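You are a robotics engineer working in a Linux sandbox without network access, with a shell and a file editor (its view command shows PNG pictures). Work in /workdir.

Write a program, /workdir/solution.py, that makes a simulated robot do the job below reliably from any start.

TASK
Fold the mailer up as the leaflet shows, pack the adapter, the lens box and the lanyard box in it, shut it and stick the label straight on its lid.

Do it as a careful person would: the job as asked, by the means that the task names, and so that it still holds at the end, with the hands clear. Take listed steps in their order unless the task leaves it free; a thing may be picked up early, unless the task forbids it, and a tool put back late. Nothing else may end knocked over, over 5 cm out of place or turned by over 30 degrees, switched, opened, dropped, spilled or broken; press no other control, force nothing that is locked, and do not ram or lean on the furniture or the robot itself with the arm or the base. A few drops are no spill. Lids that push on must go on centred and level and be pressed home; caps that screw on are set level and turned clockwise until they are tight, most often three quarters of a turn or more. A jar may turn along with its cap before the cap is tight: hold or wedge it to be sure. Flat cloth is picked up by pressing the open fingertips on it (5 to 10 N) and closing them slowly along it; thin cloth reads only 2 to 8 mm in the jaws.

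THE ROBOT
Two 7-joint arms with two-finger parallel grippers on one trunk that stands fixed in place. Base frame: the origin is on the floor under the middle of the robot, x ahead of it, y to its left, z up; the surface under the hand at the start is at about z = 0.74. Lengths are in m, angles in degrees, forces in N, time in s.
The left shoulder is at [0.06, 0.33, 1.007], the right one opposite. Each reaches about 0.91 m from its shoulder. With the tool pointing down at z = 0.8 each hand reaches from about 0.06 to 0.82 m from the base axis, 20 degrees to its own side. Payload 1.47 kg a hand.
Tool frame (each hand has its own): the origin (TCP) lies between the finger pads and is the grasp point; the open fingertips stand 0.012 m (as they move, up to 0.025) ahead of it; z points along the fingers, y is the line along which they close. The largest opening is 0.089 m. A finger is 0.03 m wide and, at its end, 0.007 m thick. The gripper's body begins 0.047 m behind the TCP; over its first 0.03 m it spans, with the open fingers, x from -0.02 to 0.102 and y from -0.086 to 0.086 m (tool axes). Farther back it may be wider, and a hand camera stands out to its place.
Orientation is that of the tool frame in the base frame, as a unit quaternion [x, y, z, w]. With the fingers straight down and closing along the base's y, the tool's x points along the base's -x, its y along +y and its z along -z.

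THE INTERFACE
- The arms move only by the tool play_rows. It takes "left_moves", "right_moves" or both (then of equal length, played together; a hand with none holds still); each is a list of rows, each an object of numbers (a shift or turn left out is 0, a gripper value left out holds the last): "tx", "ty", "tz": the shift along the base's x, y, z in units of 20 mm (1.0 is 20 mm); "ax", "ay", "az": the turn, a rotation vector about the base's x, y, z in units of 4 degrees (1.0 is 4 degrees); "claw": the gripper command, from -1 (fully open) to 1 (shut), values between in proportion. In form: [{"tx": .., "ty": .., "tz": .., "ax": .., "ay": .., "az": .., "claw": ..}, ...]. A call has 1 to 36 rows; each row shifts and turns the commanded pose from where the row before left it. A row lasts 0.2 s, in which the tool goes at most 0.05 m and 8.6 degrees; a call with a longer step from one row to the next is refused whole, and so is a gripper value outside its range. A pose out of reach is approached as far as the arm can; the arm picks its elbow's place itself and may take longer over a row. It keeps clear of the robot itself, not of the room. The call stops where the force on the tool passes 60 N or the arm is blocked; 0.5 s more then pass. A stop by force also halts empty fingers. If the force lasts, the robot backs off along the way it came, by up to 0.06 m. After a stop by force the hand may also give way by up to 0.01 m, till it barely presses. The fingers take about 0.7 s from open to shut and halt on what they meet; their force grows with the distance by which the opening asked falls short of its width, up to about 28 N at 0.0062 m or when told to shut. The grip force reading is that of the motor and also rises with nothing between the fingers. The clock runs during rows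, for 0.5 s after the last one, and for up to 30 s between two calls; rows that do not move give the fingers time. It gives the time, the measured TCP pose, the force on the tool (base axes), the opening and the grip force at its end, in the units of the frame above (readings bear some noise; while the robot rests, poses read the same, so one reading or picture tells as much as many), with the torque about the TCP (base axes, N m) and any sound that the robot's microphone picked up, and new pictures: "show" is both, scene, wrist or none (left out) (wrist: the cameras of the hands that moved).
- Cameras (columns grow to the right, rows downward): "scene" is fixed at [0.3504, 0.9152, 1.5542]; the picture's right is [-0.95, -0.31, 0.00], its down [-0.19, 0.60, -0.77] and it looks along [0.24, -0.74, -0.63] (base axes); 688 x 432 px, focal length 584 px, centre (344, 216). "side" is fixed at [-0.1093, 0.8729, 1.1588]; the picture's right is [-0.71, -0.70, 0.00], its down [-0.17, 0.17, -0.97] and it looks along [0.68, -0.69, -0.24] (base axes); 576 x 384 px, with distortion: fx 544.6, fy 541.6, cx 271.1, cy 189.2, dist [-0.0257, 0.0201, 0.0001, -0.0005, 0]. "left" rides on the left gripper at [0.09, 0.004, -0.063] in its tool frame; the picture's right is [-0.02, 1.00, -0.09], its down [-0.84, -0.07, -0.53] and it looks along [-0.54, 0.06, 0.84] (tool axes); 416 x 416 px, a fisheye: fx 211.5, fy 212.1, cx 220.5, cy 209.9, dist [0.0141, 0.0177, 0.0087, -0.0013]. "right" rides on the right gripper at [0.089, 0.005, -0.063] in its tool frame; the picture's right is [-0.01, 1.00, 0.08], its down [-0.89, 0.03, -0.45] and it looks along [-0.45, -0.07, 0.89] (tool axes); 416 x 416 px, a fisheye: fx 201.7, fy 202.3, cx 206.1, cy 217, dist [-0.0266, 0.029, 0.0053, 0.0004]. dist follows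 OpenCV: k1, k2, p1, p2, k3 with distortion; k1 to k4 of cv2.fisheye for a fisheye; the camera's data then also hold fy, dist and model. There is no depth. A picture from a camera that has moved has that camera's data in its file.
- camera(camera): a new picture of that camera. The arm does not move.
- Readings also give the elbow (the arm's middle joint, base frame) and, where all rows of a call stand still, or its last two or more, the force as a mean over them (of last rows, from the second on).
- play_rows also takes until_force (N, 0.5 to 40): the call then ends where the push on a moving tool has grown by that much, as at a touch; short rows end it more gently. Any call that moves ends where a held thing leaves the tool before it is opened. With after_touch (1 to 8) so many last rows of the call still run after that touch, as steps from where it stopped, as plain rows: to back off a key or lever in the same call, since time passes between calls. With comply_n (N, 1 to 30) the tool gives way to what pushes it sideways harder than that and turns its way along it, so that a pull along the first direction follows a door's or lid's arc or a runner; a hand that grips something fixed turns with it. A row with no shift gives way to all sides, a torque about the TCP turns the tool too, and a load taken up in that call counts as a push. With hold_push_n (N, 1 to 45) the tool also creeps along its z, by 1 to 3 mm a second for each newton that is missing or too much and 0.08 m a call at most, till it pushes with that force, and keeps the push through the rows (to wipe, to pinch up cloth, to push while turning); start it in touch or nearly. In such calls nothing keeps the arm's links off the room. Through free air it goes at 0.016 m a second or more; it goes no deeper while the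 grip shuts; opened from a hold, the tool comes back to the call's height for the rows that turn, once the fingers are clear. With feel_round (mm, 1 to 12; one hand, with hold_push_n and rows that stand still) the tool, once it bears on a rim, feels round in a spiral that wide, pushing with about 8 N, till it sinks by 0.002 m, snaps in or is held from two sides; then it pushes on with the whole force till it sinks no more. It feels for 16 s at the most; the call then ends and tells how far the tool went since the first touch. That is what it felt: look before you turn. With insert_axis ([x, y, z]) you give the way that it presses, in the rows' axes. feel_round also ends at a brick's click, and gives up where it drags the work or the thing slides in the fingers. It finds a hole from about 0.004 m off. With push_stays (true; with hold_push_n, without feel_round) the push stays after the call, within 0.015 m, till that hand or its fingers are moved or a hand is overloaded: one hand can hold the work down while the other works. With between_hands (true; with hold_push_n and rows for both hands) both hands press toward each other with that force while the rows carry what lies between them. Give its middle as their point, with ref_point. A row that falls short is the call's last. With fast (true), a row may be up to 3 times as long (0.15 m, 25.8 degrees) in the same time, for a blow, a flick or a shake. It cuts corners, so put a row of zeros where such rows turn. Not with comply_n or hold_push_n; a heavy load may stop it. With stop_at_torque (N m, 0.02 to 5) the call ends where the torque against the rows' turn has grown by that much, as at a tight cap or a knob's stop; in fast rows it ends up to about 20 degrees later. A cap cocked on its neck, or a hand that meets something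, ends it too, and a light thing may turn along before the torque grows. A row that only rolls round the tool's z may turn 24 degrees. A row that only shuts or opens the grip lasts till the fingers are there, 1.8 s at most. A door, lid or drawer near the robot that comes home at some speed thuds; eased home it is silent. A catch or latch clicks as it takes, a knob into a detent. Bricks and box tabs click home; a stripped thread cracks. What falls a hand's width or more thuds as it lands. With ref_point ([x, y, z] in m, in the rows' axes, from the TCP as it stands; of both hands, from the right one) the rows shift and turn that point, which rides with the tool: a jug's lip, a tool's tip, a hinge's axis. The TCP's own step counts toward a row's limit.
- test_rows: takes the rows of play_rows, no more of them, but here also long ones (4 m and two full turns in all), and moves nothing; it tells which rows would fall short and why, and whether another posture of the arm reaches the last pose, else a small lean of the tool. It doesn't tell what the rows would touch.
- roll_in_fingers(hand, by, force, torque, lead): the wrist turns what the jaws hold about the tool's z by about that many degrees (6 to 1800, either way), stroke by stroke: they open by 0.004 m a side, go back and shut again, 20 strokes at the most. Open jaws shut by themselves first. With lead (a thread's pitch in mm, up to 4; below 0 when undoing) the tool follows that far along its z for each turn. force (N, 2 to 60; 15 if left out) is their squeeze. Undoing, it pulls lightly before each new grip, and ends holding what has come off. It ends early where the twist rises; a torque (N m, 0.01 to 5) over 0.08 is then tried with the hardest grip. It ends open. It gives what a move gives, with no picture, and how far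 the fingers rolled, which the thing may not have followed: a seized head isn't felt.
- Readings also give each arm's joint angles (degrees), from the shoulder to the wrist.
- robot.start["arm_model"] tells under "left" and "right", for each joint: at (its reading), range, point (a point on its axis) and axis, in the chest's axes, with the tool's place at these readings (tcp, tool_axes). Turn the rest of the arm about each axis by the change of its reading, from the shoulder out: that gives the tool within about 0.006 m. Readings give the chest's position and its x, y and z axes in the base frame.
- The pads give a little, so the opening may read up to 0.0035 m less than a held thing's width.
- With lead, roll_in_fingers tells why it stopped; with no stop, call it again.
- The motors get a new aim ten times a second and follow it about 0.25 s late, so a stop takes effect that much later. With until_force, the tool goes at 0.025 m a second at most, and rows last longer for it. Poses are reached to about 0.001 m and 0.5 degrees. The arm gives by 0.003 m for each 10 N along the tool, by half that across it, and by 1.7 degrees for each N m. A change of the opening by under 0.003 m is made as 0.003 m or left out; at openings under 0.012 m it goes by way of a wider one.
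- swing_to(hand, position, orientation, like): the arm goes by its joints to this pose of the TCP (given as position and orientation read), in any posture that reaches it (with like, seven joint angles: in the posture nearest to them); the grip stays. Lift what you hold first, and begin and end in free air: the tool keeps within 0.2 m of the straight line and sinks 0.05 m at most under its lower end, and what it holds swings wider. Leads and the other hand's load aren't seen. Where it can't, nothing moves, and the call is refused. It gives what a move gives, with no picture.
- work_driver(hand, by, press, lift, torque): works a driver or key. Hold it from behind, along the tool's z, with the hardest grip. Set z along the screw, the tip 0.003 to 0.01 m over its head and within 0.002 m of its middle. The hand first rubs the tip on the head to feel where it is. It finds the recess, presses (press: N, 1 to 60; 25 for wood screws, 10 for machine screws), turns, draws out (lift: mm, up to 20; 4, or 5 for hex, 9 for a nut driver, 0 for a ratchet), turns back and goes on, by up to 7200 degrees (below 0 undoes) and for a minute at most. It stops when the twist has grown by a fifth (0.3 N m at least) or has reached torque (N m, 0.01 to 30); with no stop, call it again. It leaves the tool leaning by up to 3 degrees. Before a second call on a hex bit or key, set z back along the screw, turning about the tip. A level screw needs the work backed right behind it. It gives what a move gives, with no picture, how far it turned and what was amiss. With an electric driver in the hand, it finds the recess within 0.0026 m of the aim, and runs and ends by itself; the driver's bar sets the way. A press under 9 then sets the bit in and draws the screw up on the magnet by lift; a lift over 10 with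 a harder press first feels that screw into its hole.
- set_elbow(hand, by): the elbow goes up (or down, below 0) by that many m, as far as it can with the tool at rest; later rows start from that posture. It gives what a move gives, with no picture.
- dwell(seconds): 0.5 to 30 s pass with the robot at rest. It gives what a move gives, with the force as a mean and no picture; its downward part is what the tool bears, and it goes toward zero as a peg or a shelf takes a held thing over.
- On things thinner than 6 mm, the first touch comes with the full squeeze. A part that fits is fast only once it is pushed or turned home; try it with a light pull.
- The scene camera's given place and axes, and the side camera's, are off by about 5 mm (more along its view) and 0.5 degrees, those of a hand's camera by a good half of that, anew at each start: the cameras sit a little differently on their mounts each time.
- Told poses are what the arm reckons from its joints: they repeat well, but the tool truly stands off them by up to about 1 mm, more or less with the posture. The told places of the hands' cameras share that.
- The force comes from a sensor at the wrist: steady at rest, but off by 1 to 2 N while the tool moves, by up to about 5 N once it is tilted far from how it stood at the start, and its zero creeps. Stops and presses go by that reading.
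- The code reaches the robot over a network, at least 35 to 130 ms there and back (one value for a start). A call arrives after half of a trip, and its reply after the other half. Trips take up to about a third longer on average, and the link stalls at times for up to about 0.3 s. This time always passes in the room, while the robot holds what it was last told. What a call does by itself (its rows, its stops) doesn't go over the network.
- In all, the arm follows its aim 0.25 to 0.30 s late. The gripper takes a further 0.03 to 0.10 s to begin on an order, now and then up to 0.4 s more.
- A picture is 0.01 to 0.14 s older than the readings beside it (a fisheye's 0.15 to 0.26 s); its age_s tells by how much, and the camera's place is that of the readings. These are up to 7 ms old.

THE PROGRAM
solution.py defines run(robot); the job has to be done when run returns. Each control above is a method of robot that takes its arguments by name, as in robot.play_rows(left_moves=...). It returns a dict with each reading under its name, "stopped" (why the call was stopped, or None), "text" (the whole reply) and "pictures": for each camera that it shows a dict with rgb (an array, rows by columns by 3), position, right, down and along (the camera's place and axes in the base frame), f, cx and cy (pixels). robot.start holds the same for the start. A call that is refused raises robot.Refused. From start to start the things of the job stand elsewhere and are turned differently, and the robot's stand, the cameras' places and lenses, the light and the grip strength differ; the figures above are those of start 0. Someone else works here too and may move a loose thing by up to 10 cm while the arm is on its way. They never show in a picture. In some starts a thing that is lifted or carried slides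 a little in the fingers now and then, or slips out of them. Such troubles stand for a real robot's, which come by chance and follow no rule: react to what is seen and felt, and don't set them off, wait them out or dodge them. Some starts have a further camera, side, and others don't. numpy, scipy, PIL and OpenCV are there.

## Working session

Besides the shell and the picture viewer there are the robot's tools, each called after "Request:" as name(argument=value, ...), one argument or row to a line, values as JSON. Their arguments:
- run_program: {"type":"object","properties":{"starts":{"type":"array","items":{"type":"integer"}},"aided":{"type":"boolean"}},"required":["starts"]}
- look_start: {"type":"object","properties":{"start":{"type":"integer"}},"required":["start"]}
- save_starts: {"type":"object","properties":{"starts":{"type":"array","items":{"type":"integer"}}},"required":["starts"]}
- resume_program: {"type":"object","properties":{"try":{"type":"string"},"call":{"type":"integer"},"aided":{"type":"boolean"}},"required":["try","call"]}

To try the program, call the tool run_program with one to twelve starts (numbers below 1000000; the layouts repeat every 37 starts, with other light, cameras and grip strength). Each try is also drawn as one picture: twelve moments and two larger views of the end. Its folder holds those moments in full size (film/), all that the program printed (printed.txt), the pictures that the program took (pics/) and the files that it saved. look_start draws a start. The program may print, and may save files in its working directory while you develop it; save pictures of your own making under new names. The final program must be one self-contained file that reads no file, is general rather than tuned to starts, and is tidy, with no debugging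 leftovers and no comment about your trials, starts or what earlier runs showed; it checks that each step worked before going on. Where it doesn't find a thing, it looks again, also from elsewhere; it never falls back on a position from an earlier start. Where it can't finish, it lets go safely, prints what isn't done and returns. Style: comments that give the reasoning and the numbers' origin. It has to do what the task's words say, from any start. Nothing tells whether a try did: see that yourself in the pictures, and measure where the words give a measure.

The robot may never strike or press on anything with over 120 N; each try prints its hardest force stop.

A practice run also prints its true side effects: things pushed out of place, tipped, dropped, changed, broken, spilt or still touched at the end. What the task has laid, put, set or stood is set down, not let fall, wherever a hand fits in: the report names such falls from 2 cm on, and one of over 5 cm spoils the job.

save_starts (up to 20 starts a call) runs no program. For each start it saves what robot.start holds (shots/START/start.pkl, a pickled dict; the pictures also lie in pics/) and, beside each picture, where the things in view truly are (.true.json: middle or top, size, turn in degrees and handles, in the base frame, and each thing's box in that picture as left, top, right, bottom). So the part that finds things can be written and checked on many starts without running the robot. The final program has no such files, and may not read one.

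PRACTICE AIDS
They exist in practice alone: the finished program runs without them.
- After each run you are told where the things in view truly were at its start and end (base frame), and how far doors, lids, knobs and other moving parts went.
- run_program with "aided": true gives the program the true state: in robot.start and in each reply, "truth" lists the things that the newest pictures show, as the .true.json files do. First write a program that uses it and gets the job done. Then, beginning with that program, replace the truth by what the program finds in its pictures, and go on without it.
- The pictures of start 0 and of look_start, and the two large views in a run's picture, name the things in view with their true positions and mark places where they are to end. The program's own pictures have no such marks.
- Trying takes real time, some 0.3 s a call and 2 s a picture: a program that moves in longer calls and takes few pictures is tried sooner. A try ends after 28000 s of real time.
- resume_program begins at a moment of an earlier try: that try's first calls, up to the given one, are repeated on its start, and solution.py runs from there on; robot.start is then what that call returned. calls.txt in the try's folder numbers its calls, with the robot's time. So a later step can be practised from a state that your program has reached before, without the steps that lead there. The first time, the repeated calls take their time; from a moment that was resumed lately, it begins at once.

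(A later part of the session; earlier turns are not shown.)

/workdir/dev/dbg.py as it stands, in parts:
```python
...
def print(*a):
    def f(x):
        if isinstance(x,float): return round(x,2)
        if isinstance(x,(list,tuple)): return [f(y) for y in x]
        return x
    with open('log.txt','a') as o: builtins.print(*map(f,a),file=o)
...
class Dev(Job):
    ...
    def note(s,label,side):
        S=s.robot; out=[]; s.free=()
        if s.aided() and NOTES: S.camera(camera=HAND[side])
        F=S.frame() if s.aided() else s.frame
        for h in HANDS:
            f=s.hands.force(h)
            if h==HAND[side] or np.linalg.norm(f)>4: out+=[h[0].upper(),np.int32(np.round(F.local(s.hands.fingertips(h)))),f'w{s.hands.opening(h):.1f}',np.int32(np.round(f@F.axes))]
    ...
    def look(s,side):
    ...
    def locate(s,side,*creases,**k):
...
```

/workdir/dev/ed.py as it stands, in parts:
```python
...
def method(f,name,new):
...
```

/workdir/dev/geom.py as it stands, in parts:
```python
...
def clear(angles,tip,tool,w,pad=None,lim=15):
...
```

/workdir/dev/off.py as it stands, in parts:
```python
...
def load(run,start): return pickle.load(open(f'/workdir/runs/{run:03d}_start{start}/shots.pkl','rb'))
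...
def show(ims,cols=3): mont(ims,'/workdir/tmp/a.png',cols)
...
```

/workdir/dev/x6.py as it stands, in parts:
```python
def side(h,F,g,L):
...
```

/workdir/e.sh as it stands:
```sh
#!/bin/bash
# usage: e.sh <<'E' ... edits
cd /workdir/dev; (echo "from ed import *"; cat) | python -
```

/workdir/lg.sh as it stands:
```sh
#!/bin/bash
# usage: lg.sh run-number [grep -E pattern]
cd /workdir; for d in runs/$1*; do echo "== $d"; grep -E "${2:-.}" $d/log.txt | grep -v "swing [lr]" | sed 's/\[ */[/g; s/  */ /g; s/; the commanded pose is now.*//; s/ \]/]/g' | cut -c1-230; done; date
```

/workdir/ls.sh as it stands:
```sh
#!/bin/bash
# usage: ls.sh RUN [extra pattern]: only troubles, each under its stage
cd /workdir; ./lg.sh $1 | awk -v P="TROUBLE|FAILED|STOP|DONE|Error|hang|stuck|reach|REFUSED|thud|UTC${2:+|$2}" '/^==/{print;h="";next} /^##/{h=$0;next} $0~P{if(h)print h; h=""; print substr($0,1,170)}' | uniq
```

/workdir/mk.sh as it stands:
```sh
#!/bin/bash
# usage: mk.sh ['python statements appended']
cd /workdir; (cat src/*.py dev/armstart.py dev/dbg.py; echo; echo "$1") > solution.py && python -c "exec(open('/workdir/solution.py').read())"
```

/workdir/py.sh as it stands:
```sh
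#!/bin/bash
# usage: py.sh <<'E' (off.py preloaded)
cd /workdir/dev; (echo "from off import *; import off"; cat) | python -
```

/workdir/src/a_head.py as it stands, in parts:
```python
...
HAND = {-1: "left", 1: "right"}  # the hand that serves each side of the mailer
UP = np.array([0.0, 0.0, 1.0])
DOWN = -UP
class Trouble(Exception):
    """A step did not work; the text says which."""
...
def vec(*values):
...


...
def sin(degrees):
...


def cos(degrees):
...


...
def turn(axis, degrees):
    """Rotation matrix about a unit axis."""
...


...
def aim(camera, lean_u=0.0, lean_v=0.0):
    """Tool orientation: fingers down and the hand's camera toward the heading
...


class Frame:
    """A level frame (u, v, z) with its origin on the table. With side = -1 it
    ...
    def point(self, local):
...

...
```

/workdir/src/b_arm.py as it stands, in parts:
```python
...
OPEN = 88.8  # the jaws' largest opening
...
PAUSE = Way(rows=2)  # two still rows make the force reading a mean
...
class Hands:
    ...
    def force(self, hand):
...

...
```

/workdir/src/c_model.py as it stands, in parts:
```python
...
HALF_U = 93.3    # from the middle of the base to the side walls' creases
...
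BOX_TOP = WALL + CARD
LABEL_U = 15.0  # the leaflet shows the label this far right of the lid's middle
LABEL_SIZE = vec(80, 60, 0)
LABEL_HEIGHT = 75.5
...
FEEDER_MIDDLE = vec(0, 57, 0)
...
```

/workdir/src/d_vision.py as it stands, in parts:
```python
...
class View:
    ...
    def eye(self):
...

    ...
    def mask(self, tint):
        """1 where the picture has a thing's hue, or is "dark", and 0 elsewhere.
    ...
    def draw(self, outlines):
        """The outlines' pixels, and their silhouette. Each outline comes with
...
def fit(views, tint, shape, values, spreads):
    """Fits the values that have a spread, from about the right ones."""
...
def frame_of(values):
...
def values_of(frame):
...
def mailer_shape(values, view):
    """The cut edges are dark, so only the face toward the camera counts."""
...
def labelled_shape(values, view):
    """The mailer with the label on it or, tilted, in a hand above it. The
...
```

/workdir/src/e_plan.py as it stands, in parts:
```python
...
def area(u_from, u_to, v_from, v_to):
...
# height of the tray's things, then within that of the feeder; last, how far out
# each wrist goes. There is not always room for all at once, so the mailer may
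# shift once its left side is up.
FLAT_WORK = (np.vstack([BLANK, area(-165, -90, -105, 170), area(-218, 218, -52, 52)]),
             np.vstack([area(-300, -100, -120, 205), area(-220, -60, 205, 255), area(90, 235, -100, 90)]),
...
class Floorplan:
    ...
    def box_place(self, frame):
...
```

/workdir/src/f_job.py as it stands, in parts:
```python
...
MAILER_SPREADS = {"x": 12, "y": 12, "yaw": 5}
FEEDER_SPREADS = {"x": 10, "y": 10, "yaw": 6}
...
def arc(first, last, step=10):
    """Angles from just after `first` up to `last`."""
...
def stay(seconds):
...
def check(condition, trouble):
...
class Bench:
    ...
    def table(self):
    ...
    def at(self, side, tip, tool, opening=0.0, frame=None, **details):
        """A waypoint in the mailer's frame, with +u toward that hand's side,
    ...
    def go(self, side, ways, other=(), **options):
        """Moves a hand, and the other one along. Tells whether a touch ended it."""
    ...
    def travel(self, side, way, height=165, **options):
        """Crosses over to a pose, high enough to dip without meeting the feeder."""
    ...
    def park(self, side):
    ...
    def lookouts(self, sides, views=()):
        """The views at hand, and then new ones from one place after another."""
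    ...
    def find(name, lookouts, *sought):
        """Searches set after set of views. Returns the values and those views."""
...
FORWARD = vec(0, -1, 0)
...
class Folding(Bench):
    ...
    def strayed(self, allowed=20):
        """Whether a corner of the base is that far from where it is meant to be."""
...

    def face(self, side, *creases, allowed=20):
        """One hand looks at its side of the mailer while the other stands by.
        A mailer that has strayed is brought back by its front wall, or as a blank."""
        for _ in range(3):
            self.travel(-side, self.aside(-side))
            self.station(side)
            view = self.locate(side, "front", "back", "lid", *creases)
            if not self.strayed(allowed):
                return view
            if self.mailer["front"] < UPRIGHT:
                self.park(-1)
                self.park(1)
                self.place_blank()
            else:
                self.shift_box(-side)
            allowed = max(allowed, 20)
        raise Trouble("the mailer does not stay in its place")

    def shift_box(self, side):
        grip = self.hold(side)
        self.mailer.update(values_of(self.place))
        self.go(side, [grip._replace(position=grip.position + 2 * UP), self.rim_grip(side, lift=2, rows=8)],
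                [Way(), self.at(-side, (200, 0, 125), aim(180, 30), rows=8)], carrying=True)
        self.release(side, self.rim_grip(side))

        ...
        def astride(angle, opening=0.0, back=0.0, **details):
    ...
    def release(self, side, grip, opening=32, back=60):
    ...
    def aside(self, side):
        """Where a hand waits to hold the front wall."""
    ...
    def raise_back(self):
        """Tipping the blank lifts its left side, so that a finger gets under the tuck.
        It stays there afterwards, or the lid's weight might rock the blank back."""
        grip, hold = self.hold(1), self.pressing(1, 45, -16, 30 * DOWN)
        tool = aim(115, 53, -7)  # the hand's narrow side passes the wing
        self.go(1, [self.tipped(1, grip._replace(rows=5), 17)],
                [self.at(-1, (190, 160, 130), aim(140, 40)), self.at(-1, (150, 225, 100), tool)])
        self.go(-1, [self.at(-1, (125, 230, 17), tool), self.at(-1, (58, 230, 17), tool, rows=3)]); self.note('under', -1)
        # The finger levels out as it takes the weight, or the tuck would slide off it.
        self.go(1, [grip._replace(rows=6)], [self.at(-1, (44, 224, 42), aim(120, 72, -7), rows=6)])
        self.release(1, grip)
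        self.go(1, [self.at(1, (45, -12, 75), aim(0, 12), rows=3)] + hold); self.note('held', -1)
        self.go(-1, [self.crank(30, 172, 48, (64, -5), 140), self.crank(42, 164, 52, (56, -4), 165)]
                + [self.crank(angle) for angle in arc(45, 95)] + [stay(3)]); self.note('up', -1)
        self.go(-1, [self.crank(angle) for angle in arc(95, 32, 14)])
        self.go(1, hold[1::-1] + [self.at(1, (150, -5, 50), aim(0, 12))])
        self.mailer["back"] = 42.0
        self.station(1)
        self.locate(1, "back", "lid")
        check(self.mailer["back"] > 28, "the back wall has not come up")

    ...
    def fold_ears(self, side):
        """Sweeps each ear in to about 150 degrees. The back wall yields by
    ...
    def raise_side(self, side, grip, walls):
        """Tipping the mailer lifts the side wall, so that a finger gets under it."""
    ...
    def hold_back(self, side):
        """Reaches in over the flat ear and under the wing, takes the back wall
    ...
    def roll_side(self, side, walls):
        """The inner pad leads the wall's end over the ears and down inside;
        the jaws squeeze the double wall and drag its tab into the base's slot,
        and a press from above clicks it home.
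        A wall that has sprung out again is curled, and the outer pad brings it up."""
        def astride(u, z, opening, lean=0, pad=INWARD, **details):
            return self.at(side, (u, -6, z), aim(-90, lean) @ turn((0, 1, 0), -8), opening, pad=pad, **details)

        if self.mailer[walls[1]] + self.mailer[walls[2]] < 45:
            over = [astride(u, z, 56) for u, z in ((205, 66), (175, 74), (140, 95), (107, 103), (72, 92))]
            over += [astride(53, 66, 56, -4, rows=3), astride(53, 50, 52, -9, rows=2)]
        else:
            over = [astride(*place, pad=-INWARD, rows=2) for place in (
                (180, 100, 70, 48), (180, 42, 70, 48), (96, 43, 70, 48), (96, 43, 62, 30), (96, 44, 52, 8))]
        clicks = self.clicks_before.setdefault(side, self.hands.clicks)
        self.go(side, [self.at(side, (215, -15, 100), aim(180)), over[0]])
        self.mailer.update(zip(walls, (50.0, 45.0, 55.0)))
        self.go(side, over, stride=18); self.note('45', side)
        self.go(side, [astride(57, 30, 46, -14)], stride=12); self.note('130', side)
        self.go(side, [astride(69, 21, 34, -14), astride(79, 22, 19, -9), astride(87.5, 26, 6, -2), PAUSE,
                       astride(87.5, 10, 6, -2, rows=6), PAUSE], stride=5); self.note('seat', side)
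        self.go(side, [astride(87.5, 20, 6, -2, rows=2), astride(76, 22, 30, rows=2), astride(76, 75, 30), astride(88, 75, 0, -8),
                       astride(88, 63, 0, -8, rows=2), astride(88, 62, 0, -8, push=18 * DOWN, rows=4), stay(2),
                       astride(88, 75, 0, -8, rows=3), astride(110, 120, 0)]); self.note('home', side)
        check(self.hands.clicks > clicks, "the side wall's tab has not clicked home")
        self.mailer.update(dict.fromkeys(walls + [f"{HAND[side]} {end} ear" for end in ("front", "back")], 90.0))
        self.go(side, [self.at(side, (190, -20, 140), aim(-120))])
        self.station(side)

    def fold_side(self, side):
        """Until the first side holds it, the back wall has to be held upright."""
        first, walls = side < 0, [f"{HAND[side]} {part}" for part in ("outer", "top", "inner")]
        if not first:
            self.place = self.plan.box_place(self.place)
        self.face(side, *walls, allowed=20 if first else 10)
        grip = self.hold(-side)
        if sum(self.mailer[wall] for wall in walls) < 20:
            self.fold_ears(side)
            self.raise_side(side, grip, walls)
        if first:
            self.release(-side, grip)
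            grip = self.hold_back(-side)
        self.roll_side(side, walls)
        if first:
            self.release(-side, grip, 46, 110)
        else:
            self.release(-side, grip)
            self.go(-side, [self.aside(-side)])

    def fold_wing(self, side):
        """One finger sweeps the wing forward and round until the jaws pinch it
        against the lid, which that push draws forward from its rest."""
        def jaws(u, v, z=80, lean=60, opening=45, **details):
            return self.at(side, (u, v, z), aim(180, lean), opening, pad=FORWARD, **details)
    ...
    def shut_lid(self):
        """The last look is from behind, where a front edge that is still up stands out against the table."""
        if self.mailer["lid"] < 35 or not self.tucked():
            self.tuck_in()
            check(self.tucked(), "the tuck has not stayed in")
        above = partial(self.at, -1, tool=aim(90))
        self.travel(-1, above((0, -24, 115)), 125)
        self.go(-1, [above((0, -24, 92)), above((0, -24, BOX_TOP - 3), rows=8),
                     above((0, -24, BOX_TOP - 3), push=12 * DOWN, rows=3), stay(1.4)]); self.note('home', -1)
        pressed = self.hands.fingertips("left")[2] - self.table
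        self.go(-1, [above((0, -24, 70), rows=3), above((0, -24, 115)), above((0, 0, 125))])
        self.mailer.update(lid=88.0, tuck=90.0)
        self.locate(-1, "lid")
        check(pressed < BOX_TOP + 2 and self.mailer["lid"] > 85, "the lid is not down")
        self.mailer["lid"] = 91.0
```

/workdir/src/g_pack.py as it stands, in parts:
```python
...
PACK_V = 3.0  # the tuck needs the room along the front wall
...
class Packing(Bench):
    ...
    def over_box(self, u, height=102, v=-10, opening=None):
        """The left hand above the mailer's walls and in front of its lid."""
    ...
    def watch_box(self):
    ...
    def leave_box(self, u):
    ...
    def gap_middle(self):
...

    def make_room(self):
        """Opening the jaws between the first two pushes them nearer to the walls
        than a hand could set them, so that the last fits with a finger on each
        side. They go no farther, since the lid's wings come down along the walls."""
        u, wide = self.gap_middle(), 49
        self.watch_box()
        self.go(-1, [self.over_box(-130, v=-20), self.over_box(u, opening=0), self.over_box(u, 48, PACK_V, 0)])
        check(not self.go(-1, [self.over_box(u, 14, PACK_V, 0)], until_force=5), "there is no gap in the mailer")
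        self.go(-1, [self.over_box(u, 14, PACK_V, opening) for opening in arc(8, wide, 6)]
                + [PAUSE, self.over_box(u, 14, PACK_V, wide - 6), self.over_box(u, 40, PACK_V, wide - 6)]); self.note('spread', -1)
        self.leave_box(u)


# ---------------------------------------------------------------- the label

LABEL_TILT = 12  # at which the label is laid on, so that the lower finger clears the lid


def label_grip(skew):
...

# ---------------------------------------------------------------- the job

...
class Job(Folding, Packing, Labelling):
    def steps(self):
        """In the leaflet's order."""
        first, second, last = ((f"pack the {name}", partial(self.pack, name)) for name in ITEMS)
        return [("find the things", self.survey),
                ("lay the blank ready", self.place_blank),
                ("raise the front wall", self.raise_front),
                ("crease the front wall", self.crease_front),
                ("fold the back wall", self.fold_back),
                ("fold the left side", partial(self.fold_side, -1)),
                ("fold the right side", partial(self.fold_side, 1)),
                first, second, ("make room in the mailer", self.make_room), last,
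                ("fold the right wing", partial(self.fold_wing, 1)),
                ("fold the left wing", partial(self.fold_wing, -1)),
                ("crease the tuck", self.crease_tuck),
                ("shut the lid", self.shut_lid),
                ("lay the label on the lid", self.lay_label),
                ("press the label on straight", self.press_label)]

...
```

```bash
cd /workdir && cat > st.sh <<'E'
#!/bin/bash
# usage: st.sh RUN START FROM TO [maxlines]: log of these stages
cd /workdir; awk -v a=$3 -v b=$4 '/^## /{p=($2>=a&&$2<=b)} p' runs/$1_start$2/log.txt | grep -v "swing [lr]" | sed 's/\[ */[/g; s/  */ /g; s/; the commanded pose is now.*//; s/ \]/]/g; s/approached as far as the arm can//' | cut -c1-190 | head -${5:-30}
E
chmod +x st.sh; ./st.sh 078 0 15 16 16; ./st.sh 078 8 14 16; ./st.sh 078 25 9 10 14; ./st.sh 078 3 15 15 8
```

```text
## 15 lay the label on the lid call 407 t=761
skew 90
 415 pinched R [368 22 77] w0.3 [0 -1 2] d[-0.6 -0.6 -0.4] t0 lab[357 57 76]y-32t0
 417 lift R [368 22 78] w0.3 [0 -1 0] d[-0.6 -0.6 -0.4] t0 lab[357 57 77]y-32t2
 419 lift R [368 22 80] w0.3 [0 -1 0] d[-0.6 -0.6 -0.4] t0 lab[357 57 78]y-32t7
 421 lift R [368 22 83] w0.3 [0 0 -1] d[-0.6 -0.6 -0.4] t0 lab[357 57 79]y-32t11
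 423 lift R [368 22 85] w0.3 [0 -1 0] d[-0.6 -0.6 -0.4] t0 lab[357 57 81]y-32t9
 425 lift R [368 22 88] w0.3 [0 -1 0] d[-0.6 -0.6 -0.4] t0 lab[358 57 82]y-32t12
 429 loc l m0.76/171 mv [-1 1 0] d[-1.5 0.5 -0.7] t0 lab[374 46 142]y-32t12
 432 over L [-89 9 150] w0.0 [0 -1 0] d[-1.5 0.5 -0.7] t0 lab[14 2 85]y-1t24
label 15.81 1.61 0.82 0.97
label 14.58 -0.18 -0.39 0.99
 440 tacked L [6 13 62] w0.0 [-1 -3 9] d[-1.5 0.5 -0.7] t0 lab[13 1 70]y-2t23
## 16 press the label on straight call 442 t=811
 448 end L [-90 10 149] w0.0 [0 -1 1] d[-2.5 0.5 -0.7] t0 lab[15 -2 59]y-6t3
label 15.88 -2.08 -5.32 0.98
## 14 shut the lid call 383 t=748
 387 loc l m0.92/154 mv [0 0 0] d[0.8 -0.2 -0.] t0 B(91) lid(25) tuck(46) 
 390 on L [2 -12 136] w57.1 [0 0 2] d[0.5 1.8 -0.] t0 lid=33 tuck=57 
 [391] STOP stopped in row 13 (left hand): the held thing left the tool
 393 114 L [2 -8 93] w40.0 [0 -2 4] d[0.6 0.8 1.] t0 lid=44 tuck=118 
 395 in L [2 -14 78] w40.9 [-1 -2 5] d[0.6 0.8 1.] t0 lid=58 tuck=120 
 397 down L [2 -26 60] w46.4 [0 0 4] d[1.6 1. 1.] t0 lid=91 tuck=89 
 402 loc l m0.85/304 mv [-1 -2 -1] d[0.5 0.1 -0.5] t0 lid(76) tuck(89) 
 405 home L [1 -26 58] w0.0 [-1 -1 15] d[0.1 -4. -0.5] t0 lid=92 
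 408 loc l m0.87/186 mv [-1 1 0] d[0.3 -0.4 -0.3] t0 lid=85(85) tuck=94 
TROUBLE Trouble('the lid is not down')
 409 fail L [2 -1 124] w0.0 [0 1 1] d[0.3 -0.4 -0.3] t0 tuck=94 
 410 fail R [191 68 119] w0.0 [1 0 0] d[0.3 -0.4 -0.3] t0 tuck=94 
 422 loc l m0.90/317 mv [0 0 0] d[0.1 -0.3 -0.3] t0 lid=85(81) tuck=94(83) 
 425 home L [1 -25 58] w0.0 [0 1 15] d[-0.6 -2.4 -0.3] t0 lid=92 tuck=88 
 428 loc l m0.90/185 mv [-1 0 0] d[-0. -0.2 -0.3] t0 lid=87(87) 
## 15 lay the label on the lid call 428 t=817
skew 90
 438 pinched R [387 -25 77] w0.3 [0 -3 1] d[-0. -0.2 -0.3] t0 lid=87 lab[368 8 77]y-23t0
 440 lift R [387 -25 79] w0.3 [0 0 0] d[-0. -0.2 -0.3] t0 lid=87 lab[368 8 78]y-23t3
 442 lift R [386 -25 81] w0.3 [0 0 0] d[-0. -0.2 -0.3] t0 lid=87 lab[368 8 79]y-23t6
 444 lift R [386 -25 83] w0.3 [0 0 0] d[-0. -0.2 -0.3] t0 lid=87 lab[368 8 80]y-23t11
 446 lift R [385 -24 85] w0.3 [-1 0 -1] d[-0. -0.2 -0.3] t0 lid=87 lab[368 8 82]y-23t16
 448 lift R [386 -25 89] w0.3 [0 0 0] d[-0. -0.2 -0.3] t0 lid=87 lab[368 8 83]y-23t12
 452 loc l m0.70/186 mv [-1 1 0] d[-0.8 0.7 -0.6] t0 lid=87 lab[388 0 143]y-23t12
 456 over L [-89 10 148] w0.0 [0 0 1] d[-0.8 0.7 -0.6] t0 lid=87 lab[15 0 85]y0t24
label 16.48 0.36 0.59 0.97
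label 12.56 0.03 0.08 0.98
 464 tacked L [8 14 63] w0.0 [0 -1 11] R [43 -25 76] w0.9 [0 1 -4] d[-0.7 -0.2 -0.6] t0 lab[16 0 70]y-2t19
 limits RJ4=181
## 9 make room in the mailer call 299 t=559
 302 loc r m0.89/214 mv [0 0 0] d[1.2 -0.4 0.4] t0 F(88) B(89) lid(-1) len[33 1 15]y0t0 lan[-37 0 12]y0t0
 306 spread L [-15 1 43] w43.2 [-1 0 0] d[-12.8 -1.4 0.4] t0 len[39 1 15]y1t0 lan[-64 1 12]y0t0
## 10 pack the adapter call 307 t=571
 318 gripped adapter L [-410 -95 16] w38.1 [0 0 0] d[-12.8 -1.4 0.4] t0 len[39 1 15]y1t0 lan[-64 1 12]y0t0
 324 loc r m0.90/220 mv [14 0 0] d[0.8 -1.3 0.5] t0 F(88) B(89) lid(-1) len[39 1 15]y1t0 lan[-64 1 12]y0t0
 326 over L [-1 -6 88] w38.1 [-1 0 -1] d[0.8 -1.3 0.5] t0 len[39 1 15]y1t0 lan[-64 1 12]y0t0 ada[0 -8 92]y0t0
 328 set L [0 1 36] w38.1 [-1 0 1] d[0.8 -1.3 0.5] t0 len[39 1 15]y1t0 lan[-64 1 12]y0t0 ada[0 0 41]y0t1
TROUBLE Trouble('it met something on the way down')
 341 fail L [-422 -76 129] w54.4 [0 0 0] d[0.8 -1.3 0.5] t0 len[39 1 15]y1t0 lan[-64 1 12]y0t0
 342 fail R [246 0 204] w16.0 [0 0 0] d[0.8 -1.3 0.5] t0 len[39 1 15]y1t0 lan[-64 1 12]y0t0
 354 loc r m0.89/219 mv [0 0 0] d[0.9 -1.2 0.5] t0 B=90(89) F=89(88) lid=-0(-1) len[39 1 15]y1t0 lan[-64 1 12]y0t0
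in box 0.0 0
 365 gripped adapter L [-412 -96 14] w38.1 [0 0 -1] d[0.9 -1.2 0.5] t0 len[39 1 15]y1t0 lan[-64 1 12]y0t0
## 15 lay the label on the lid call 405 t=797
skew 30
 [410] STOP stopped in row 14 (right hand): the arm was blocked (hand on something outside)
 [410] play_rows: ['the right wrist leant on something, up to 18 N']
TROUBLE Trouble('stopped in row 14 (right hand): the arm was blocked (hand on something outside)
 411 fail L [2 -1 124] w0.0 [0 0 0] d[0.8 -0.9 -0.7] t0 lab[360 162 75]y42t0
 412 fail R [432 156 201] w19.7 [-1 1 2] d[0.8 -0.9 -0.7] t0 lab[360 162 75]y42t0
 [413] play_rows: ['the right wrist leant on something, up to 7 N']
```

```bash
cd /workdir && for s in 7 11 14 22; do echo "== $s"; grep -E "^  pose" runs/078_start$s/log.txt; ./ls.sh 078_start$s | grep -v "left the tool\|^==\|UTC" | head -5 | cut -c1-150; done; ./st.sh 078 22 5 5 12;  ./st.sh 078 11 5 5 12; ls runs/078_start3 runs/078_start3/film
```

```text
== 7
  pose [450.  -28.6 734.5] -97.45
## 4 fold the back wall call 100 t=198
## 5 fold the left side call 139 t=288
 [169] STOP stopped in row 7 (right hand): the force on the tool passed its limit at 60 N (the readings are from after the stop); the commande
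TROUBLE Trouble('stopped in row 7 (right hand): the force on the tool passed its limit at 60 N (the readings are from after the stop)
 [191] STOP stopped in row 8 (right hand): the force on the tool passed its limit at 66 N (the readings are from after the stop); the commande
== 11
  pose [556.9 134.2 733.5] -89.33
## 4 fold the back wall call 99 t=208
## 5 fold the left side call 145 t=318
TROUBLE Trouble('the back wall does not come upright')
 [213] STOP stopped in row 14 (right hand): the arm was blocked (hand on something outside)
TROUBLE Trouble('stopped in row 14 (right hand): the arm was blocked (hand on something outside)
== 14
  pose [ 583.1 -178.4  740.2] -82.6
## 2 raise the front wall call 56 t=110
 [79] play_rows: ['left hand out of reach, approached as far as the arm can: row 6 (row 6: the arm is stretched; short by 0.004 m and 3.0 degrees)']
 [80] play_rows: ['left hand out of reach, approached as far as the arm can: row 1 (row 1: the arm is stretched; short by 0.005 m and 5.0 degrees)']
 [81] play_rows: ['left hand out of reach, approached as far as the arm can: row 1 (row 1: the arm is stretched; short by 0.005 m and 5.0 degrees)']
 [82] play_rows: ['left hand out of reach, approached as far as the arm can: row 1 (row 1: the arm is stretched; short by 0.005 m and 5.0 degrees)']
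== 22
  pose [ 539.3 -119.8  733. ] -89.81
## 4 fold the back wall call 104 t=208
## 5 fold the left side call 146 t=298
TROUBLE Trouble("the side wall's tab has not clicked home")
FAILED Trouble("the side wall's tab has not clicked home")
## 5 fold the left side call 146 t=298
 150 loc l m0.73/232 mv [1 2 1] d[0.1 -0.3 0.1] t0 LBE=-29 LI=1(1) LO=0(-0) LT=1(1) F(80) B(88) lid(1) 
 154 front ear L [-75 -25 26] w0.0 [-1 1 0] R [45 -48 24] w3.2 [0 0 5] d[-0.9 -0.2 0.1] t0 F=89 LBE=-29 LFE=150 
 157 back ear L [-74 28 27] w0.0 [0 -1 0] R [44 -48 23] w3.2 [0 0 6] d[-1.9 -0.1 0.1] t0 B=75 F=89 LBE=139 LFE=85 
 163 loc l m0.90/187 mv [1 -1 0] d[-0.3 -1. 0.] t0 B=75(75) F=89(87) lid=0(-0) RBE=-28 
ears [86, 82]
 166 under L [-195 -11 50] w0.0 [0 0 0] d[-5.3 -1.5 0.] t16 RBE=-27 RO=9 
 168 90 L [-101 -11 92] w0.0 [-1 0 0] R [45 -47 24] w2.9 [-1 1 4] d[0.7 -1.1 0.] t0 LBE=89 LFE=89 LO=89 
 171 loc l m0.89/194 mv [-1 1 0] d[-0.2 -0.3 0.1] t0 B=75(74) F=89(87) LI=1(0) LT=1(2) lid=0(-0) RBE=-27 LO(45) 
 177 on R [75 55 37] w3.2 [-1 -2 10] d[-1.2 -0.2 0.1] t1 
 179 upright R [75 48 38] w3.2 [-1 -1 10] d[-1.2 -0.2 0.1] t0 B=87 
 181 loc l m0.88/207 mv [1 0 0] d[0.2 -0.4 -0.3] t0 B=87(87) lid=-0(-1) F(84) LO(24) 
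## 5 fold the left side call 145 t=318
 149 loc l m0.65/169 mv [0 11 0] d[-0.6 0.6 -0.1] t0 LFE=-27 LI=0(0) LO=0(-0) LT=0(1) RFE=-27 F(73) B(88) lid(-2) 
 153 front ear L [-76 -25 27] w0.0 [0 1 1] R [44 -47 25] w3.2 [2 -2 8] d[-1.6 -0.4 -0.1] t0 F=89 LFE=150 RFE=-27 
 156 back ear L [-75 26 27] w0.0 [0 -1 1] R [44 -46 25] w3.2 [1 -1 7] d[-2.6 -0.4 0.9] t0 B=77 F=89 LBE=136 LFE=84 RFE=-27 
 162 loc l m0.93/141 mv [2 2 0] d[-0.6 1.4 0.1] t0 B=76(78) F=89(87) lid=0(-3) RFE=-27 
ears [84, 76]
 165 under L [-195 -9 50] w0.0 [0 0 1] d[-5.6 1.6 0.1] t17 RFE=-27 RO=10 
 167 90 L [-101 -9 93] w0.0 [0 0 1] R [43 -47 25] w2.9 [1 -1 8] d[0.4 1.3 0.1] t0 LFE=89 LO=89 RFE=-27 
 170 loc l m0.86/160 mv [-1 0 0] d[-0.5 1. 0.1] t0 B=75(77) F=89(87) LI=1(0) LT=1(1) lid=0(-3) RFE=-27 LO(46) 
 177 on R [92 66 64] w3.5 [21 0 49] d[8.8 -18.4 6.1] t3 lid=9 RFE=-27 
 179 upright R [93 66 63] w4.8 [6 9 38] d[14.5 1.8 1.1] t1 B=72 lid=13 
 181 loc l m0.75/194 mv [-14 -1 -1] d[0.7 0.4 -0.1] t1 B=72(72) lid=13(11) F(86) LO(44) 
runs/078_start3:
calls.txt
film
film.png
log.txt
pics
printed.txt
shots.pkl
solution.py
state1.pkl
state10.pkl
state11.pkl
state12.pkl
state13.pkl
state14.pkl
state15.pkl
state2.pkl
state3.pkl
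state4.pkl
state5.pkl
state6.pkl
state7.pkl
state8.pkl
state9.pkl

runs/078_start3/film:
00_0s.png
01_35s.png
02_61s.png
03_107s.png
04_142s.png
05_207s.png
06_267s.png
07_374s.png
08_464s.png
09_642s.png
10_750s.png
11_859s.png
```

```bash
cd /workdir && ./st.sh 078 22 5 5 24 | tail -11; ./py.sh <<'E'
for st,nm in ((22,'picking tray'),(11,'label feeder'),(14,'picking tray'),(7,'label feeder')):
    last=None
    for s in load(78,st):
        t=s['T'].get(nm)
        if t and (last is None or np.linalg.norm(np.array(t['centre'])-last)>0.004): print(st,s['n'],s['stage'],t['centre'],t['yaw']); last=np.array(t['centre'])
from PIL import Image
import glob
ims=[np.array(Image.open(f).convert('RGB')) for f in ('/workdir/runs/078_start3/film/11_859s.png',sorted(glob.glob('/workdir/runs/078_start22/film/*'))[6])]
show(ims,2)
E
```

```text
 186 130 L [-81 -6 35] w45.5 [0 0 0] R [75 48 38] w2.9 [-1 -1 10] d[0.2 -0.4 -0.3] t0 LBE=75 LO=25 LT=1 
 188 seat L [-92 -6 10] w5.2 [0 0 1] R [75 48 38] w2.9 [-1 -1 10] d[0.2 -0.4 -0.3] t0 LI=1 LO=33 LT=1 
 190 home L [-111 -6 119] w0.0 [0 0 0] R [75 48 38] w2.9 [-1 -1 10] d[0.2 -0.4 -0.3] t0 LI=1 LT=1 
TROUBLE Trouble("the side wall's tab has not clicked home")
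 191 fail L [-111 -6 119] w0.0 [0 0 0] R [75 48 38] w2.9 [-1 -1 10] d[0.2 -0.4 -0.3] t0 LI=1 LT=1 
 192 fail R [75 48 38] w2.9 [-1 -1 10] d[0.2 -0.4 -0.3] t0 LI=1 LT=1 
 206 loc l m0.80/256 mv [1 0 0] d[0.7 -0.8 -0.2] t0 LBE=79 LFE=80 LI=1(13) LO=34(31) LT=1(3) F(82) B(87) lid(-0) 
 213 on R [76 48 36] w3.2 [-1 0 6] d[0.8 0.2 -0.2] t0 LI=1 
 215 upright R [76 47 36] w3.2 [-1 1 6] d[0.8 0.2 -0.2] t0 LI=1 
 217 loc l m0.84/210 mv [0 -1 0] d[0.3 -0.6 -0.3] t0 B=87(87) LI=1 lid=-0(-1) F(83) LO(26) 
 220 45 L [-80 -6 52] w51.9 [0 0 0] R [76 47 36] w3.2 [-1 0 6] d[0.3 -0.6 -0.3] t0 LBE=78 LFE=80 LO=30 LT=-0 
22 125 4 [0.786, 0.056, 0.738] -92.0
11 5 0 [0.723, -0.122, 0.771] -67.0
11 198 5 [0.724, -0.069, 0.771] -74.0
11 230 5 [0.727, -0.031, 0.771] -87.0
14 45 1 [0.741, 0.103, 0.746] 47.0
14 144 4 [0.753, 0.093, 0.746] 49.0
7 4 0 [0.605, -0.29, 0.772] -109.0
7 208 5 [0.594, -0.27, 0.772] -124.0
```

View /workdir/tmp/a.png

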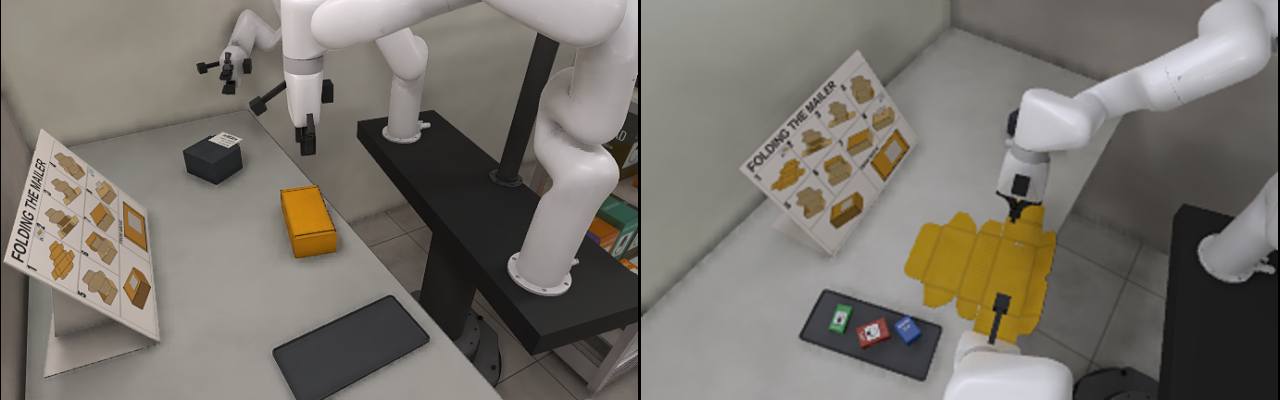

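```bash
cd /workdir; ./py.sh <<'E'
ims=[]
for s in load(78,22):
    if s['n'] in (171,181,206): ims.append(s['picture']['rgb']); print(s['n'],[(n[7:],t['now']) for n,t in s['T'].items() if 'left' in n and 'now' in t])
show(ims,3)
E
sed -n 170,182p runs/078_start22/calls.txt | tr '\n' ';'
```

```text
171 [('left front ear', 89.3), ('left inner wall', 1.4), ('left wall top', 1.3), ('left outer wall', 89.2), ('left back ear', 89.1), ('left lid wing', 0.0)]
181 [('left front ear', 84.9), ('left inner wall', 1.3), ('left wall top', 1.3), ('left outer wall', 44.9), ('left back ear', 77.0), ('left lid wing', 0.0)]
206 [('left front ear', 80.3), ('left inner wall', 1.3), ('left wall top', 1.3), ('left outer wall', 34.5), ('left back ear', 79.3), ('left lid wing', 0.0)]
170 341.4 s dwell;171 341.4 s camera;172 343.4 s play_rows;173 344.9 s play_rows;174 351.1 s play_rows;175 352.5 s play_rows;176 356.0 s play_rows;177 356.0 s camera;178 357.9 s play_rows;179 357.9 s camera;180 359.0 s dwell;181 359.1 s camera;182 363.0 s play_rows;
```

View /workdir/tmp/a.png

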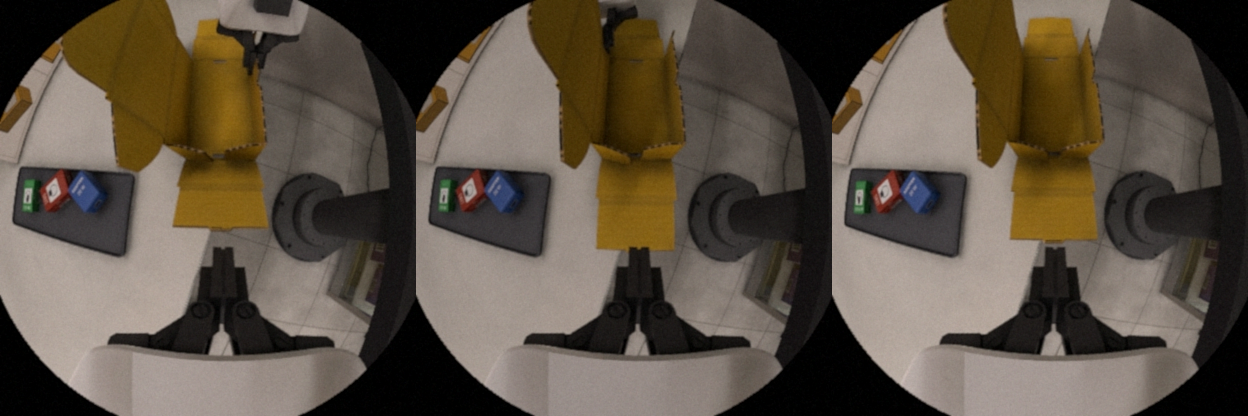

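```bash
cd /workdir; cp src/g_pack.py tmp/g_pack_v2.py; ./e.sh <<'E'
sub('e','area(-165, -90, -105, 170), area(-218','area(-165, -90, -105, 265), area(-218',
'''so the mailer may
# shift once its left side is up.''','''so the mailer may
# shift once its left side wall is off the table.''')
sub('f','[self.at(-1, (125, 230, 17), tool), self.at(-1, (58, 230, 17), tool, rows=3)]',
'[self.at(-1, (u, 230, z), tool, rows=2) for u, z in ((110, 52), (78, 26), (58, 17))]',
'''            over = [astride(u, z, 56) for u, z in ((205, 66), (175, 74), (140, 95), (107, 103), (72, 92))]
''','''            under = np.clip(self.mailer[walls[0]] - 12, 14, 30)  # the back ear may have pushed it down
            over = [astride(HALF_U + 135, 66, 56), astride(HALF_U + 132, 120 * sin(under), 56),
                    astride(HALF_U + 110 * cos(under), 120 * sin(under), 56)]
            over += [astride(u, z, 56) for u, z in ((175, 74), (140, 95), (107, 103), (72, 92))]
''',
'''    def shift_box(self, side):
        grip = self.hold(side)
        self.mailer.update(values_of(self.place))
''','''    def shift_box(self, side, grip):
        self.mailer.update(values_of(self.place))
''','self.shift_box(-side)','self.shift_box(-side, self.hold(-side))',
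'def face(self, side, *creases, allowed=20):','def face(self, side, *creases):',
'if not self.strayed(allowed):','if not self.strayed():',
'''            allowed = max(allowed, 20)
''','')
method('f','fold_side','''
    def fold_side(self, side):
        """Until the first side holds it, the back wall has to be held upright."""
        first, walls = side < 0, [f"{HAND[side]} {part}" for part in ("outer", "top", "inner")]
        self.face(side, *walls)
        grip = self.hold(-side)
        if sum(self.mailer[wall] for wall in walls) < 17:
            self.fold_ears(side)
            self.raise_side(side, grip, walls)
        if not first:
            self.roll_side(side, walls)
            self.release(-side, grip)
            self.go(-side, [self.aside(-side)])
            return
        self.place = self.plan.box_place(self.frame)
        if self.strayed(10):
            self.shift_box(-side, grip)
        else:
            self.release(-side, grip)
        self.locate(side, "front", "back", "lid", *walls)
        grip = self.hold_back(-side)
        self.roll_side(side, walls)
        self.release(-side, grip, 46, 110)
''')
method('g','make_room','''
    def make_room(self):
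        """Opening the jaws between the first two pushes them nearer to the walls
        than a hand could set them, so that the last fits with a finger on each
        side. They go no farther, since the lid's wings come down along the walls.
        The right hand keeps the mailer from sliding along with the heavier one."""
        u, wide = self.gap_middle(), 49
        self.watch_box()
        on_wall = partial(self.at, 1, tool=aim(180, 55), corner=DOWN)
        hold = [on_wall((100, 0, BOX_TOP + 25)), on_wall((90, 0, BOX_TOP + 3), rows=2),
                on_wall((90, 0, BOX_TOP - 1), push=10 * DOWN, rows=4)]
        self.go(-1, [self.over_box(-130, v=-20), self.over_box(u, opening=0), self.over_box(u, 48, PACK_V, 0)], hold)
        check(not self.go(-1, [self.over_box(u, 14, PACK_V, 0)], until_force=5), "there is no gap in the mailer")
        self.go(-1, [self.over_box(u, 14, PACK_V, opening) for opening in arc(14, wide, 6)]
                + [PAUSE, self.over_box(u, 14, PACK_V, wide - 6), self.over_box(u, 40, PACK_V, wide - 6)]); self.note('spread', -1)
        self.go(1, hold[1::-1] + [self.at(1, (190, 0, 135), aim(180, 45))])
        self.leave_box(u)
''')
s=open('/workdir/src/g_pack.py').read()
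a=s.index('LABEL_TILT = 12'); b=s.index('# ---------------------------------------------------------------- the job')
s=s[:a]+'''# The label's front 20 mm stand out over the feeder's edge, and it bends there.
# Held by that tab at a steep pitch, the rest of it can lie flat on the lid.
TAB_CORNER = vec(35, -10, 0)  # in the label's frame: on that line, near the right end
TAB_PITCH = 55
DROOP = 5  # by which the hanging label is steeper than the jaws


class Labelling(Bench):
    """The right hand brings the label and the left one presses it on."""

    def find_label(self):
        """From in front of the feeder, the white label has the dark all round it."""
        for _ in range(3):
            label = frame_of(self.feeder)
            self.travel(1, self.at(1, (-90, -50, 140), aim(0, -25, -10), OPEN, label))
            self.feeder, _ = self.find("label", self.lookouts([1], [self.look(1)]), "dark", feeder_shape,
                                       self.feeder, FEEDER_SPREADS, 50)
            if np.linalg.norm(frame_of(self.feeder).origin - label.origin) < 15:
                break
        return Frame(frame_of(self.feeder).point(LABEL_HEIGHT * UP), self.feeder["yaw"])

    def at_tab(self, frame, root, turned=np.eye(3), back=0.0, opening=0.0, **details):
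        """The lower pad under the raised tab, 4 mm short of its root."""
        tool = turned @ aim(0, 0, TAB_PITCH - 90)
        return self.at(1, root - (4 + back) * tool[:, 2], tool, opening, frame, pad=FORWARD, **details)

    def peel_label(self):
        """The lower finger raises the tab from below, since a push on its edge
        would buckle it. Pulled by its middle, the label clings harder than the
        feeder weighs; lifted by a corner it peels off with a few newtons."""
        def jaws(v=0.0, z=0.0, roll=0.0, **details):
            return self.at_tab(label, TAB_CORNER + (0, v, z), turn((0, -1, 0), roll), **details)

        label = self.find_label()
        self.travel(1, jaws(-8, -25, back=75, opening=56), 130)
        idle = self.hands.force("right")
        self.go(1, [jaws(-8, -25, opening=56, rows=6), PAUSE]); self.note('under', 1)
        self.go(1, [jaws(-8, -4, opening=56, rows=4), jaws(-1, opening=30, rows=4), jaws(rows=5), PAUSE]); self.note('pinched', 1)
        for lift in (3, 6, 9, 12):
            self.go(1, [jaws(0, lift, lift / 3, rows=3), PAUSE]); self.note('lift', 1)
            check(np.linalg.norm(self.hands.force("right") - idle) < 12, "the label does not peel off")
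        self.carried[1] = jaws(FEEDER_MIDDLE[1], 3)
        self.go(1, [jaws(15, 35), jaws(15, 75)], stride=12)

    def see_label(self, middle, tilt, spreads):
        """By how much the label is turned and shifted from a place in the
        mailer's frame, or None if it doesn't hide the lid there."""
        view = self.look(-1)
        expected = {**self.mailer, **dict(zip(("u", "v", "height"), middle)), "turn": 0.0, "tilt": tilt}
        seen = fit([view], "card", labelled_shape, expected, {**spreads, "u": 6, "v": 6, "turn": 6}).values
        hidden = view.draw(mailer_shape(seen, view))[1] - view.draw(labelled_shape(seen, view))[1]
        print("label", seen["u"] - middle[0], seen["v"] - middle[1], seen["turn"], cv2.mean(1 - view.mask("card"), hidden & view.known)[0])
        if cv2.mean(1 - view.mask("card"), hidden & view.known)[0] < 0.7:
            return None
        return seen["turn"], vec(seen["u"], seen["v"], seen["height"]) - middle

    def watch_lid(self):
        self.travel(-1, self.at(-1, (75, 60, 135), aim(180, 20, 10)))

    def dab(self, u, v):
        """Waypoints on which the left fingertips press a point of the label."""
        def above(z, **details):
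            return self.at(-1, (-LABEL_U - u, v, BOX_TOP + z), aim(180, 25, 12), corner=DOWN, **details)

        return [above(15), above(1, rows=3), above(-1, push=8 * DOWN, rows=2), stay(1), above(15, rows=2)]

    def lay_label(self):
        """Holds the label over the lid and lines it up by what the other hand
        sees. Its far edge comes down first and the rest is lowered round that
        edge; the other hand presses it on before the jaws let go."""
        def root(slope, lift=0.0):
            length = LABEL_SIZE[1] / 2 - TAB_CORNER[1]
            return vec(LABEL_U, LABEL_SIZE[1] / 2 - length * cos(slope), BOX_TOP - 1 + length * sin(slope) + lift)

        def jaws(slope, lift=0.0, **details):
            turned = turn(tilt @ UP, -askew)
            return self.at_tab(self.frame, root(slope, lift) + turned @ (TAB_CORNER * (1, 0, 0) - off), turned, **details)

        if not self.carried:
            self.peel_label()
        hanging = TAB_PITCH + DROOP
        tilt, askew, off = turn((-1, 0, 0), hanging), 0.0, np.zeros(3)
        self.watch_lid()
        self.locate(-1)
        self.travel(1, jaws(hanging, 30), 170)
        for _ in range(3):
            self.go(1, [jaws(hanging, 12, rows=3)]); self.note('over', -1)
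            seen = self.see_label(root(hanging, 12) - tilt @ (TAB_CORNER * (0, 1, 0)), tilt, {})
            if seen is None:
                self.carried.clear()
                raise Trouble("the label is not in the jaws")
            if abs(seen[0]) < 2 and np.linalg.norm(seen[1]) < 5:  # the pinch is surer than that
                break
            askew, off = askew + seen[0], off + seen[1]
        self.go(1, [jaws(slope) for slope in arc(hanging + 8, 0, 8)] + [jaws(0, push=3 * DOWN), PAUSE]); self.note('laid', -1)
        *down, up = self.dab(-18, 12)
        self.go(-1, down); self.note('tacked', -1)
        self.carried.clear()
        self.go(1, [jaws(0, 1, opening=12, rows=2), jaws(0, 1, back=35, opening=12, rows=4), jaws(0, 40, back=80, opening=12)])
        self.go(-1, [up])

    def press_label(self):
        """The last dab is on the lid's front edge, which these presses may have eased."""
        self.park(1)
        self.travel(-1, self.dab(-10, 10)[0], 100)
        self.go(-1, [way for spot in ((0, 10), (26, 18), (24, -18), (-24, -18), (-LABEL_U, -38)) for way in self.dab(*spot)])
        self.watch_lid(); self.note('end', -1)
        seen = self.see_label(vec(LABEL_U, 0, BOX_TOP), np.eye(3), MAILER_SPREADS)
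        check(seen, "the label is not on the lid")
        check(abs(seen[0]) < 5, "the label is askew")


'''+s[b:]
open('/workdir/src/g_pack.py','w').write(s)
sub('f','push=12 * DOWN, rows=3), stay(1.4)]','push=12 * DOWN, rows=3), stay(4)]','self.mailer["lid"] > 85, "the lid is not down")\n        self.mailer["lid"] = 91.0','self.mailer["lid"] > 83, "the lid is not down")')
E
./mk.sh 'FIRST=15;LOAD="/workdir/runs/078_start0/state15.pkl";EXTRA=hang'; ./st.sh 078 14 4 5 60 | grep -v "loc l\|loc r" | sed 's/play_rows: //; s/the arm is stretched; //' | cut -c1-130 | awk 'NR<8 || NR%3==0'; cat dev/p1.py | head -40
```

```text
## 4 fold the back wall call 124 t=231
 132 under L [-65 230 17] w0.0 [1 0 1] d[-7.3 -0.1 0.1] t17 F=90 RBE=5 RFE=-26 RO=11 
 136 held L [-51 221 42] w0.0 [1 1 0] R [26 -16 5] w0.0 [0 4 27] d[-2.5 -1.9 1.1] t0 B=14 LFE=-26 lid=10 RFE=-26 
 138 up L [-54 47 169] w0.0 [-2 6 0] R [28 -16 5] w0.0 [0 -6 31] d[-0.6 2.9 -1.9] t0 B=91 lid=6 RFE=-26 
 148 held L [-60 195 74] w0.0 [1 0 1] R [177 1 4] w63.2 [2 0 29] d[-0.5 -1.4 0.4] t0 RFE=-26 
 151 pressed L [60 16 31] w0.0 [-1 5 24] R [178 -2 4] w63.7 [3 -1 28] d[1.1 11.7 -4.6] t0 B=146 RFE=-26 
 [153] STOP stopped in row 4 (right hand): the held thing left the tool
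## 5 fold the left side call 158 t=304
ears [86, 78]
 [194] ['right hand out of reach, : row 25 (row 25: short by 0.005 m and 5.0 degrees)']
 [197] ['right hand out of reach, : row 1 (row 1: short by 0.005 m and 3.0 degrees)']
 [200] ['right hand out of reach, : row 1 (row 1: short by 0.006 m and 3.0 degrees)']
 [203] ['right hand out of reach, : row 1 (row 1: short by 0.011 m and 5.0 degrees)']
 205 fail L [-200 0 123] w0.0 [1 0 1] d[-0.4 -0.3 0.] t0 
 [214] ['right hand out of reach, : row 1 (row 1: short by 0.03 m and 0.0 degrees)']
 [227] ['right hand out of reach, : row 1 (row 1: short by 0.006 m and 5.0 degrees)']
 [230] ['right hand out of reach, : row 1 (row 1: short by 0.006 m and 4.0 degrees)']
 [233] ['right hand out of reach, : row 1 (row 1: short by 0.011 m and 6.0 degrees)']
TROUBLE Trouble('out of reach, : row 1 (row 1: short by 0.016 m and 5.0 degrees')
 [244] ['right hand out of reach, : row 1 (row 1: short by 0.015 m and 0.0 degrees)']
 [256] ['right hand out of reach, : row 27 (row 27: short by 0.009 m and 8.0 degrees)']
 [259] ['right hand out of reach, : row 1 (row 1: short by 0.011 m and 2.0 degrees)']
from off import *
import util
def layout(s):
    T=truth(s)
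    for k in (37,74): 
        for n,t in truth(s+k).items(): T.setdefault(n,t)
    z=1000*T['mailer']['foot_top_z'][0]; M=frame_of(tv(T['mailer'],z)); c=util.load(f'/workdir/shots/{s}/pics/000_scene.png')
    tr=T['picking tray']; tray=frame_of(tv(tr,z)).point(SQUARE*1000*np.array(tr['size'])); G=frame_of(tv(T['label'],z))
    feeder=G.point(SQUARE*FEEDER_SIZE+FEEDER_MIDDLE); label=G.point(SQUARE*LABEL_SIZE)
    X,Y=np.meshgrid(np.arange(1100,250,-3),np.arange(650,-650,-3),indexing='ij'); P=np.stack([X,Y,X*0+z],-1)
    im=np.ascontiguousarray(c.sample(P/1000))
    return T,M,tray,feeder,label,im
def px(P): return np.int32(np.stack([(650-P[:,1])/3,(1100-P[:,0])/3],-1))
if __name__=='__main__':
  ims=[]
  for s in map(int,sys.argv[1:]):
    try: T,M,tray,feeder,label,im=layout(s); t0=time.time()
    except KeyError as e: print(s,e); continue
    g=np.median(im[150:200,150:280].reshape(-1,3)[np.ptp(im[150:200,150:280].reshape(-1,3),axis=1)<50],axis=0)
    h=cv2.cvtColor(np.float32(im/g),cv2.COLOR_RGB2HSV); m=np.uint8((abs(h[...,0]-43)<23)&(h[...,1]>0.4)&(h[...,2]>.3)); b=np.zeros_like(m)
    for p in PANELS.values(): cv2.fillPoly(b,[px(M.point(p.outline))],1)
    m[cv2.dilate(b,square(11))>0]=0; m[160:]=0; q=np.argwhere(cv2.medianBlur(m,3)); q=np.stack([1100-3*q[:,0],650-3*q[:,1]],-1)
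    leaf=[np.vstack([q+35*vec(cos(a),sin(a)) for a in range(0,360,45)])] if len(q) else []
    if leaf: cv2.polylines(im,[cv2.convexHull(px(leaf[0]))],True,(0,255,0))
    P=Floorplan(tray,[feeder,label]+leaf,np.vstack([tray,feeder,M.point(BLANK*0.9)]),{-1:vec(60,330),1:vec(60,-330)})
    F=M; legs=[]
    try:
      while (c:=P.next_carry(F)) and len(legs)<5:
        rm=P.room(P.low,BLANK); legs.append((tuple(c[0]),len(c[1]),int(min(rm.flat[np.argmin(P.distance(f))] for f in c[1])),round(float(max(P._strain(c[0]).flat[[np.argmin(P.distance(f)) for f in c[1]]])),1))); F=c[1][-1]
    except Trouble as e: legs.append(e)
    B=P.box_place(F); a=np.argmin(P.distance(F)); b=np.argmin(P.distance(B))
    rooms=lambda W,n:[int(P.room(d,w).flat[n]) for d,w in((P.low,W[0]),(P.tall,W[1]),(P.table,BASE))]
    print(s,legs,'A',F.origin[:2],F.yaw,rooms(FLAT_WORK,a),'B',B.origin[:2],B.yaw,rooms(BOX_WORK,b),f'{time.time()-t0:.0f}s')
    for p in PANELS.values(): cv2.polylines(im,[px(F.point(p.outline))],True,(255,0,0))
    cv2.polylines(im,[px(B.point(BASE))],True,(0,0,255)); cv2.polylines(im,[px(feeder)],True,(0,255,0)); cv2.putText(im,str(s),(5,20),0,0.7,(255,0,0),2); ims.append(im)
  mont(ims,'/workdir/tmp/a.png',4)
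```

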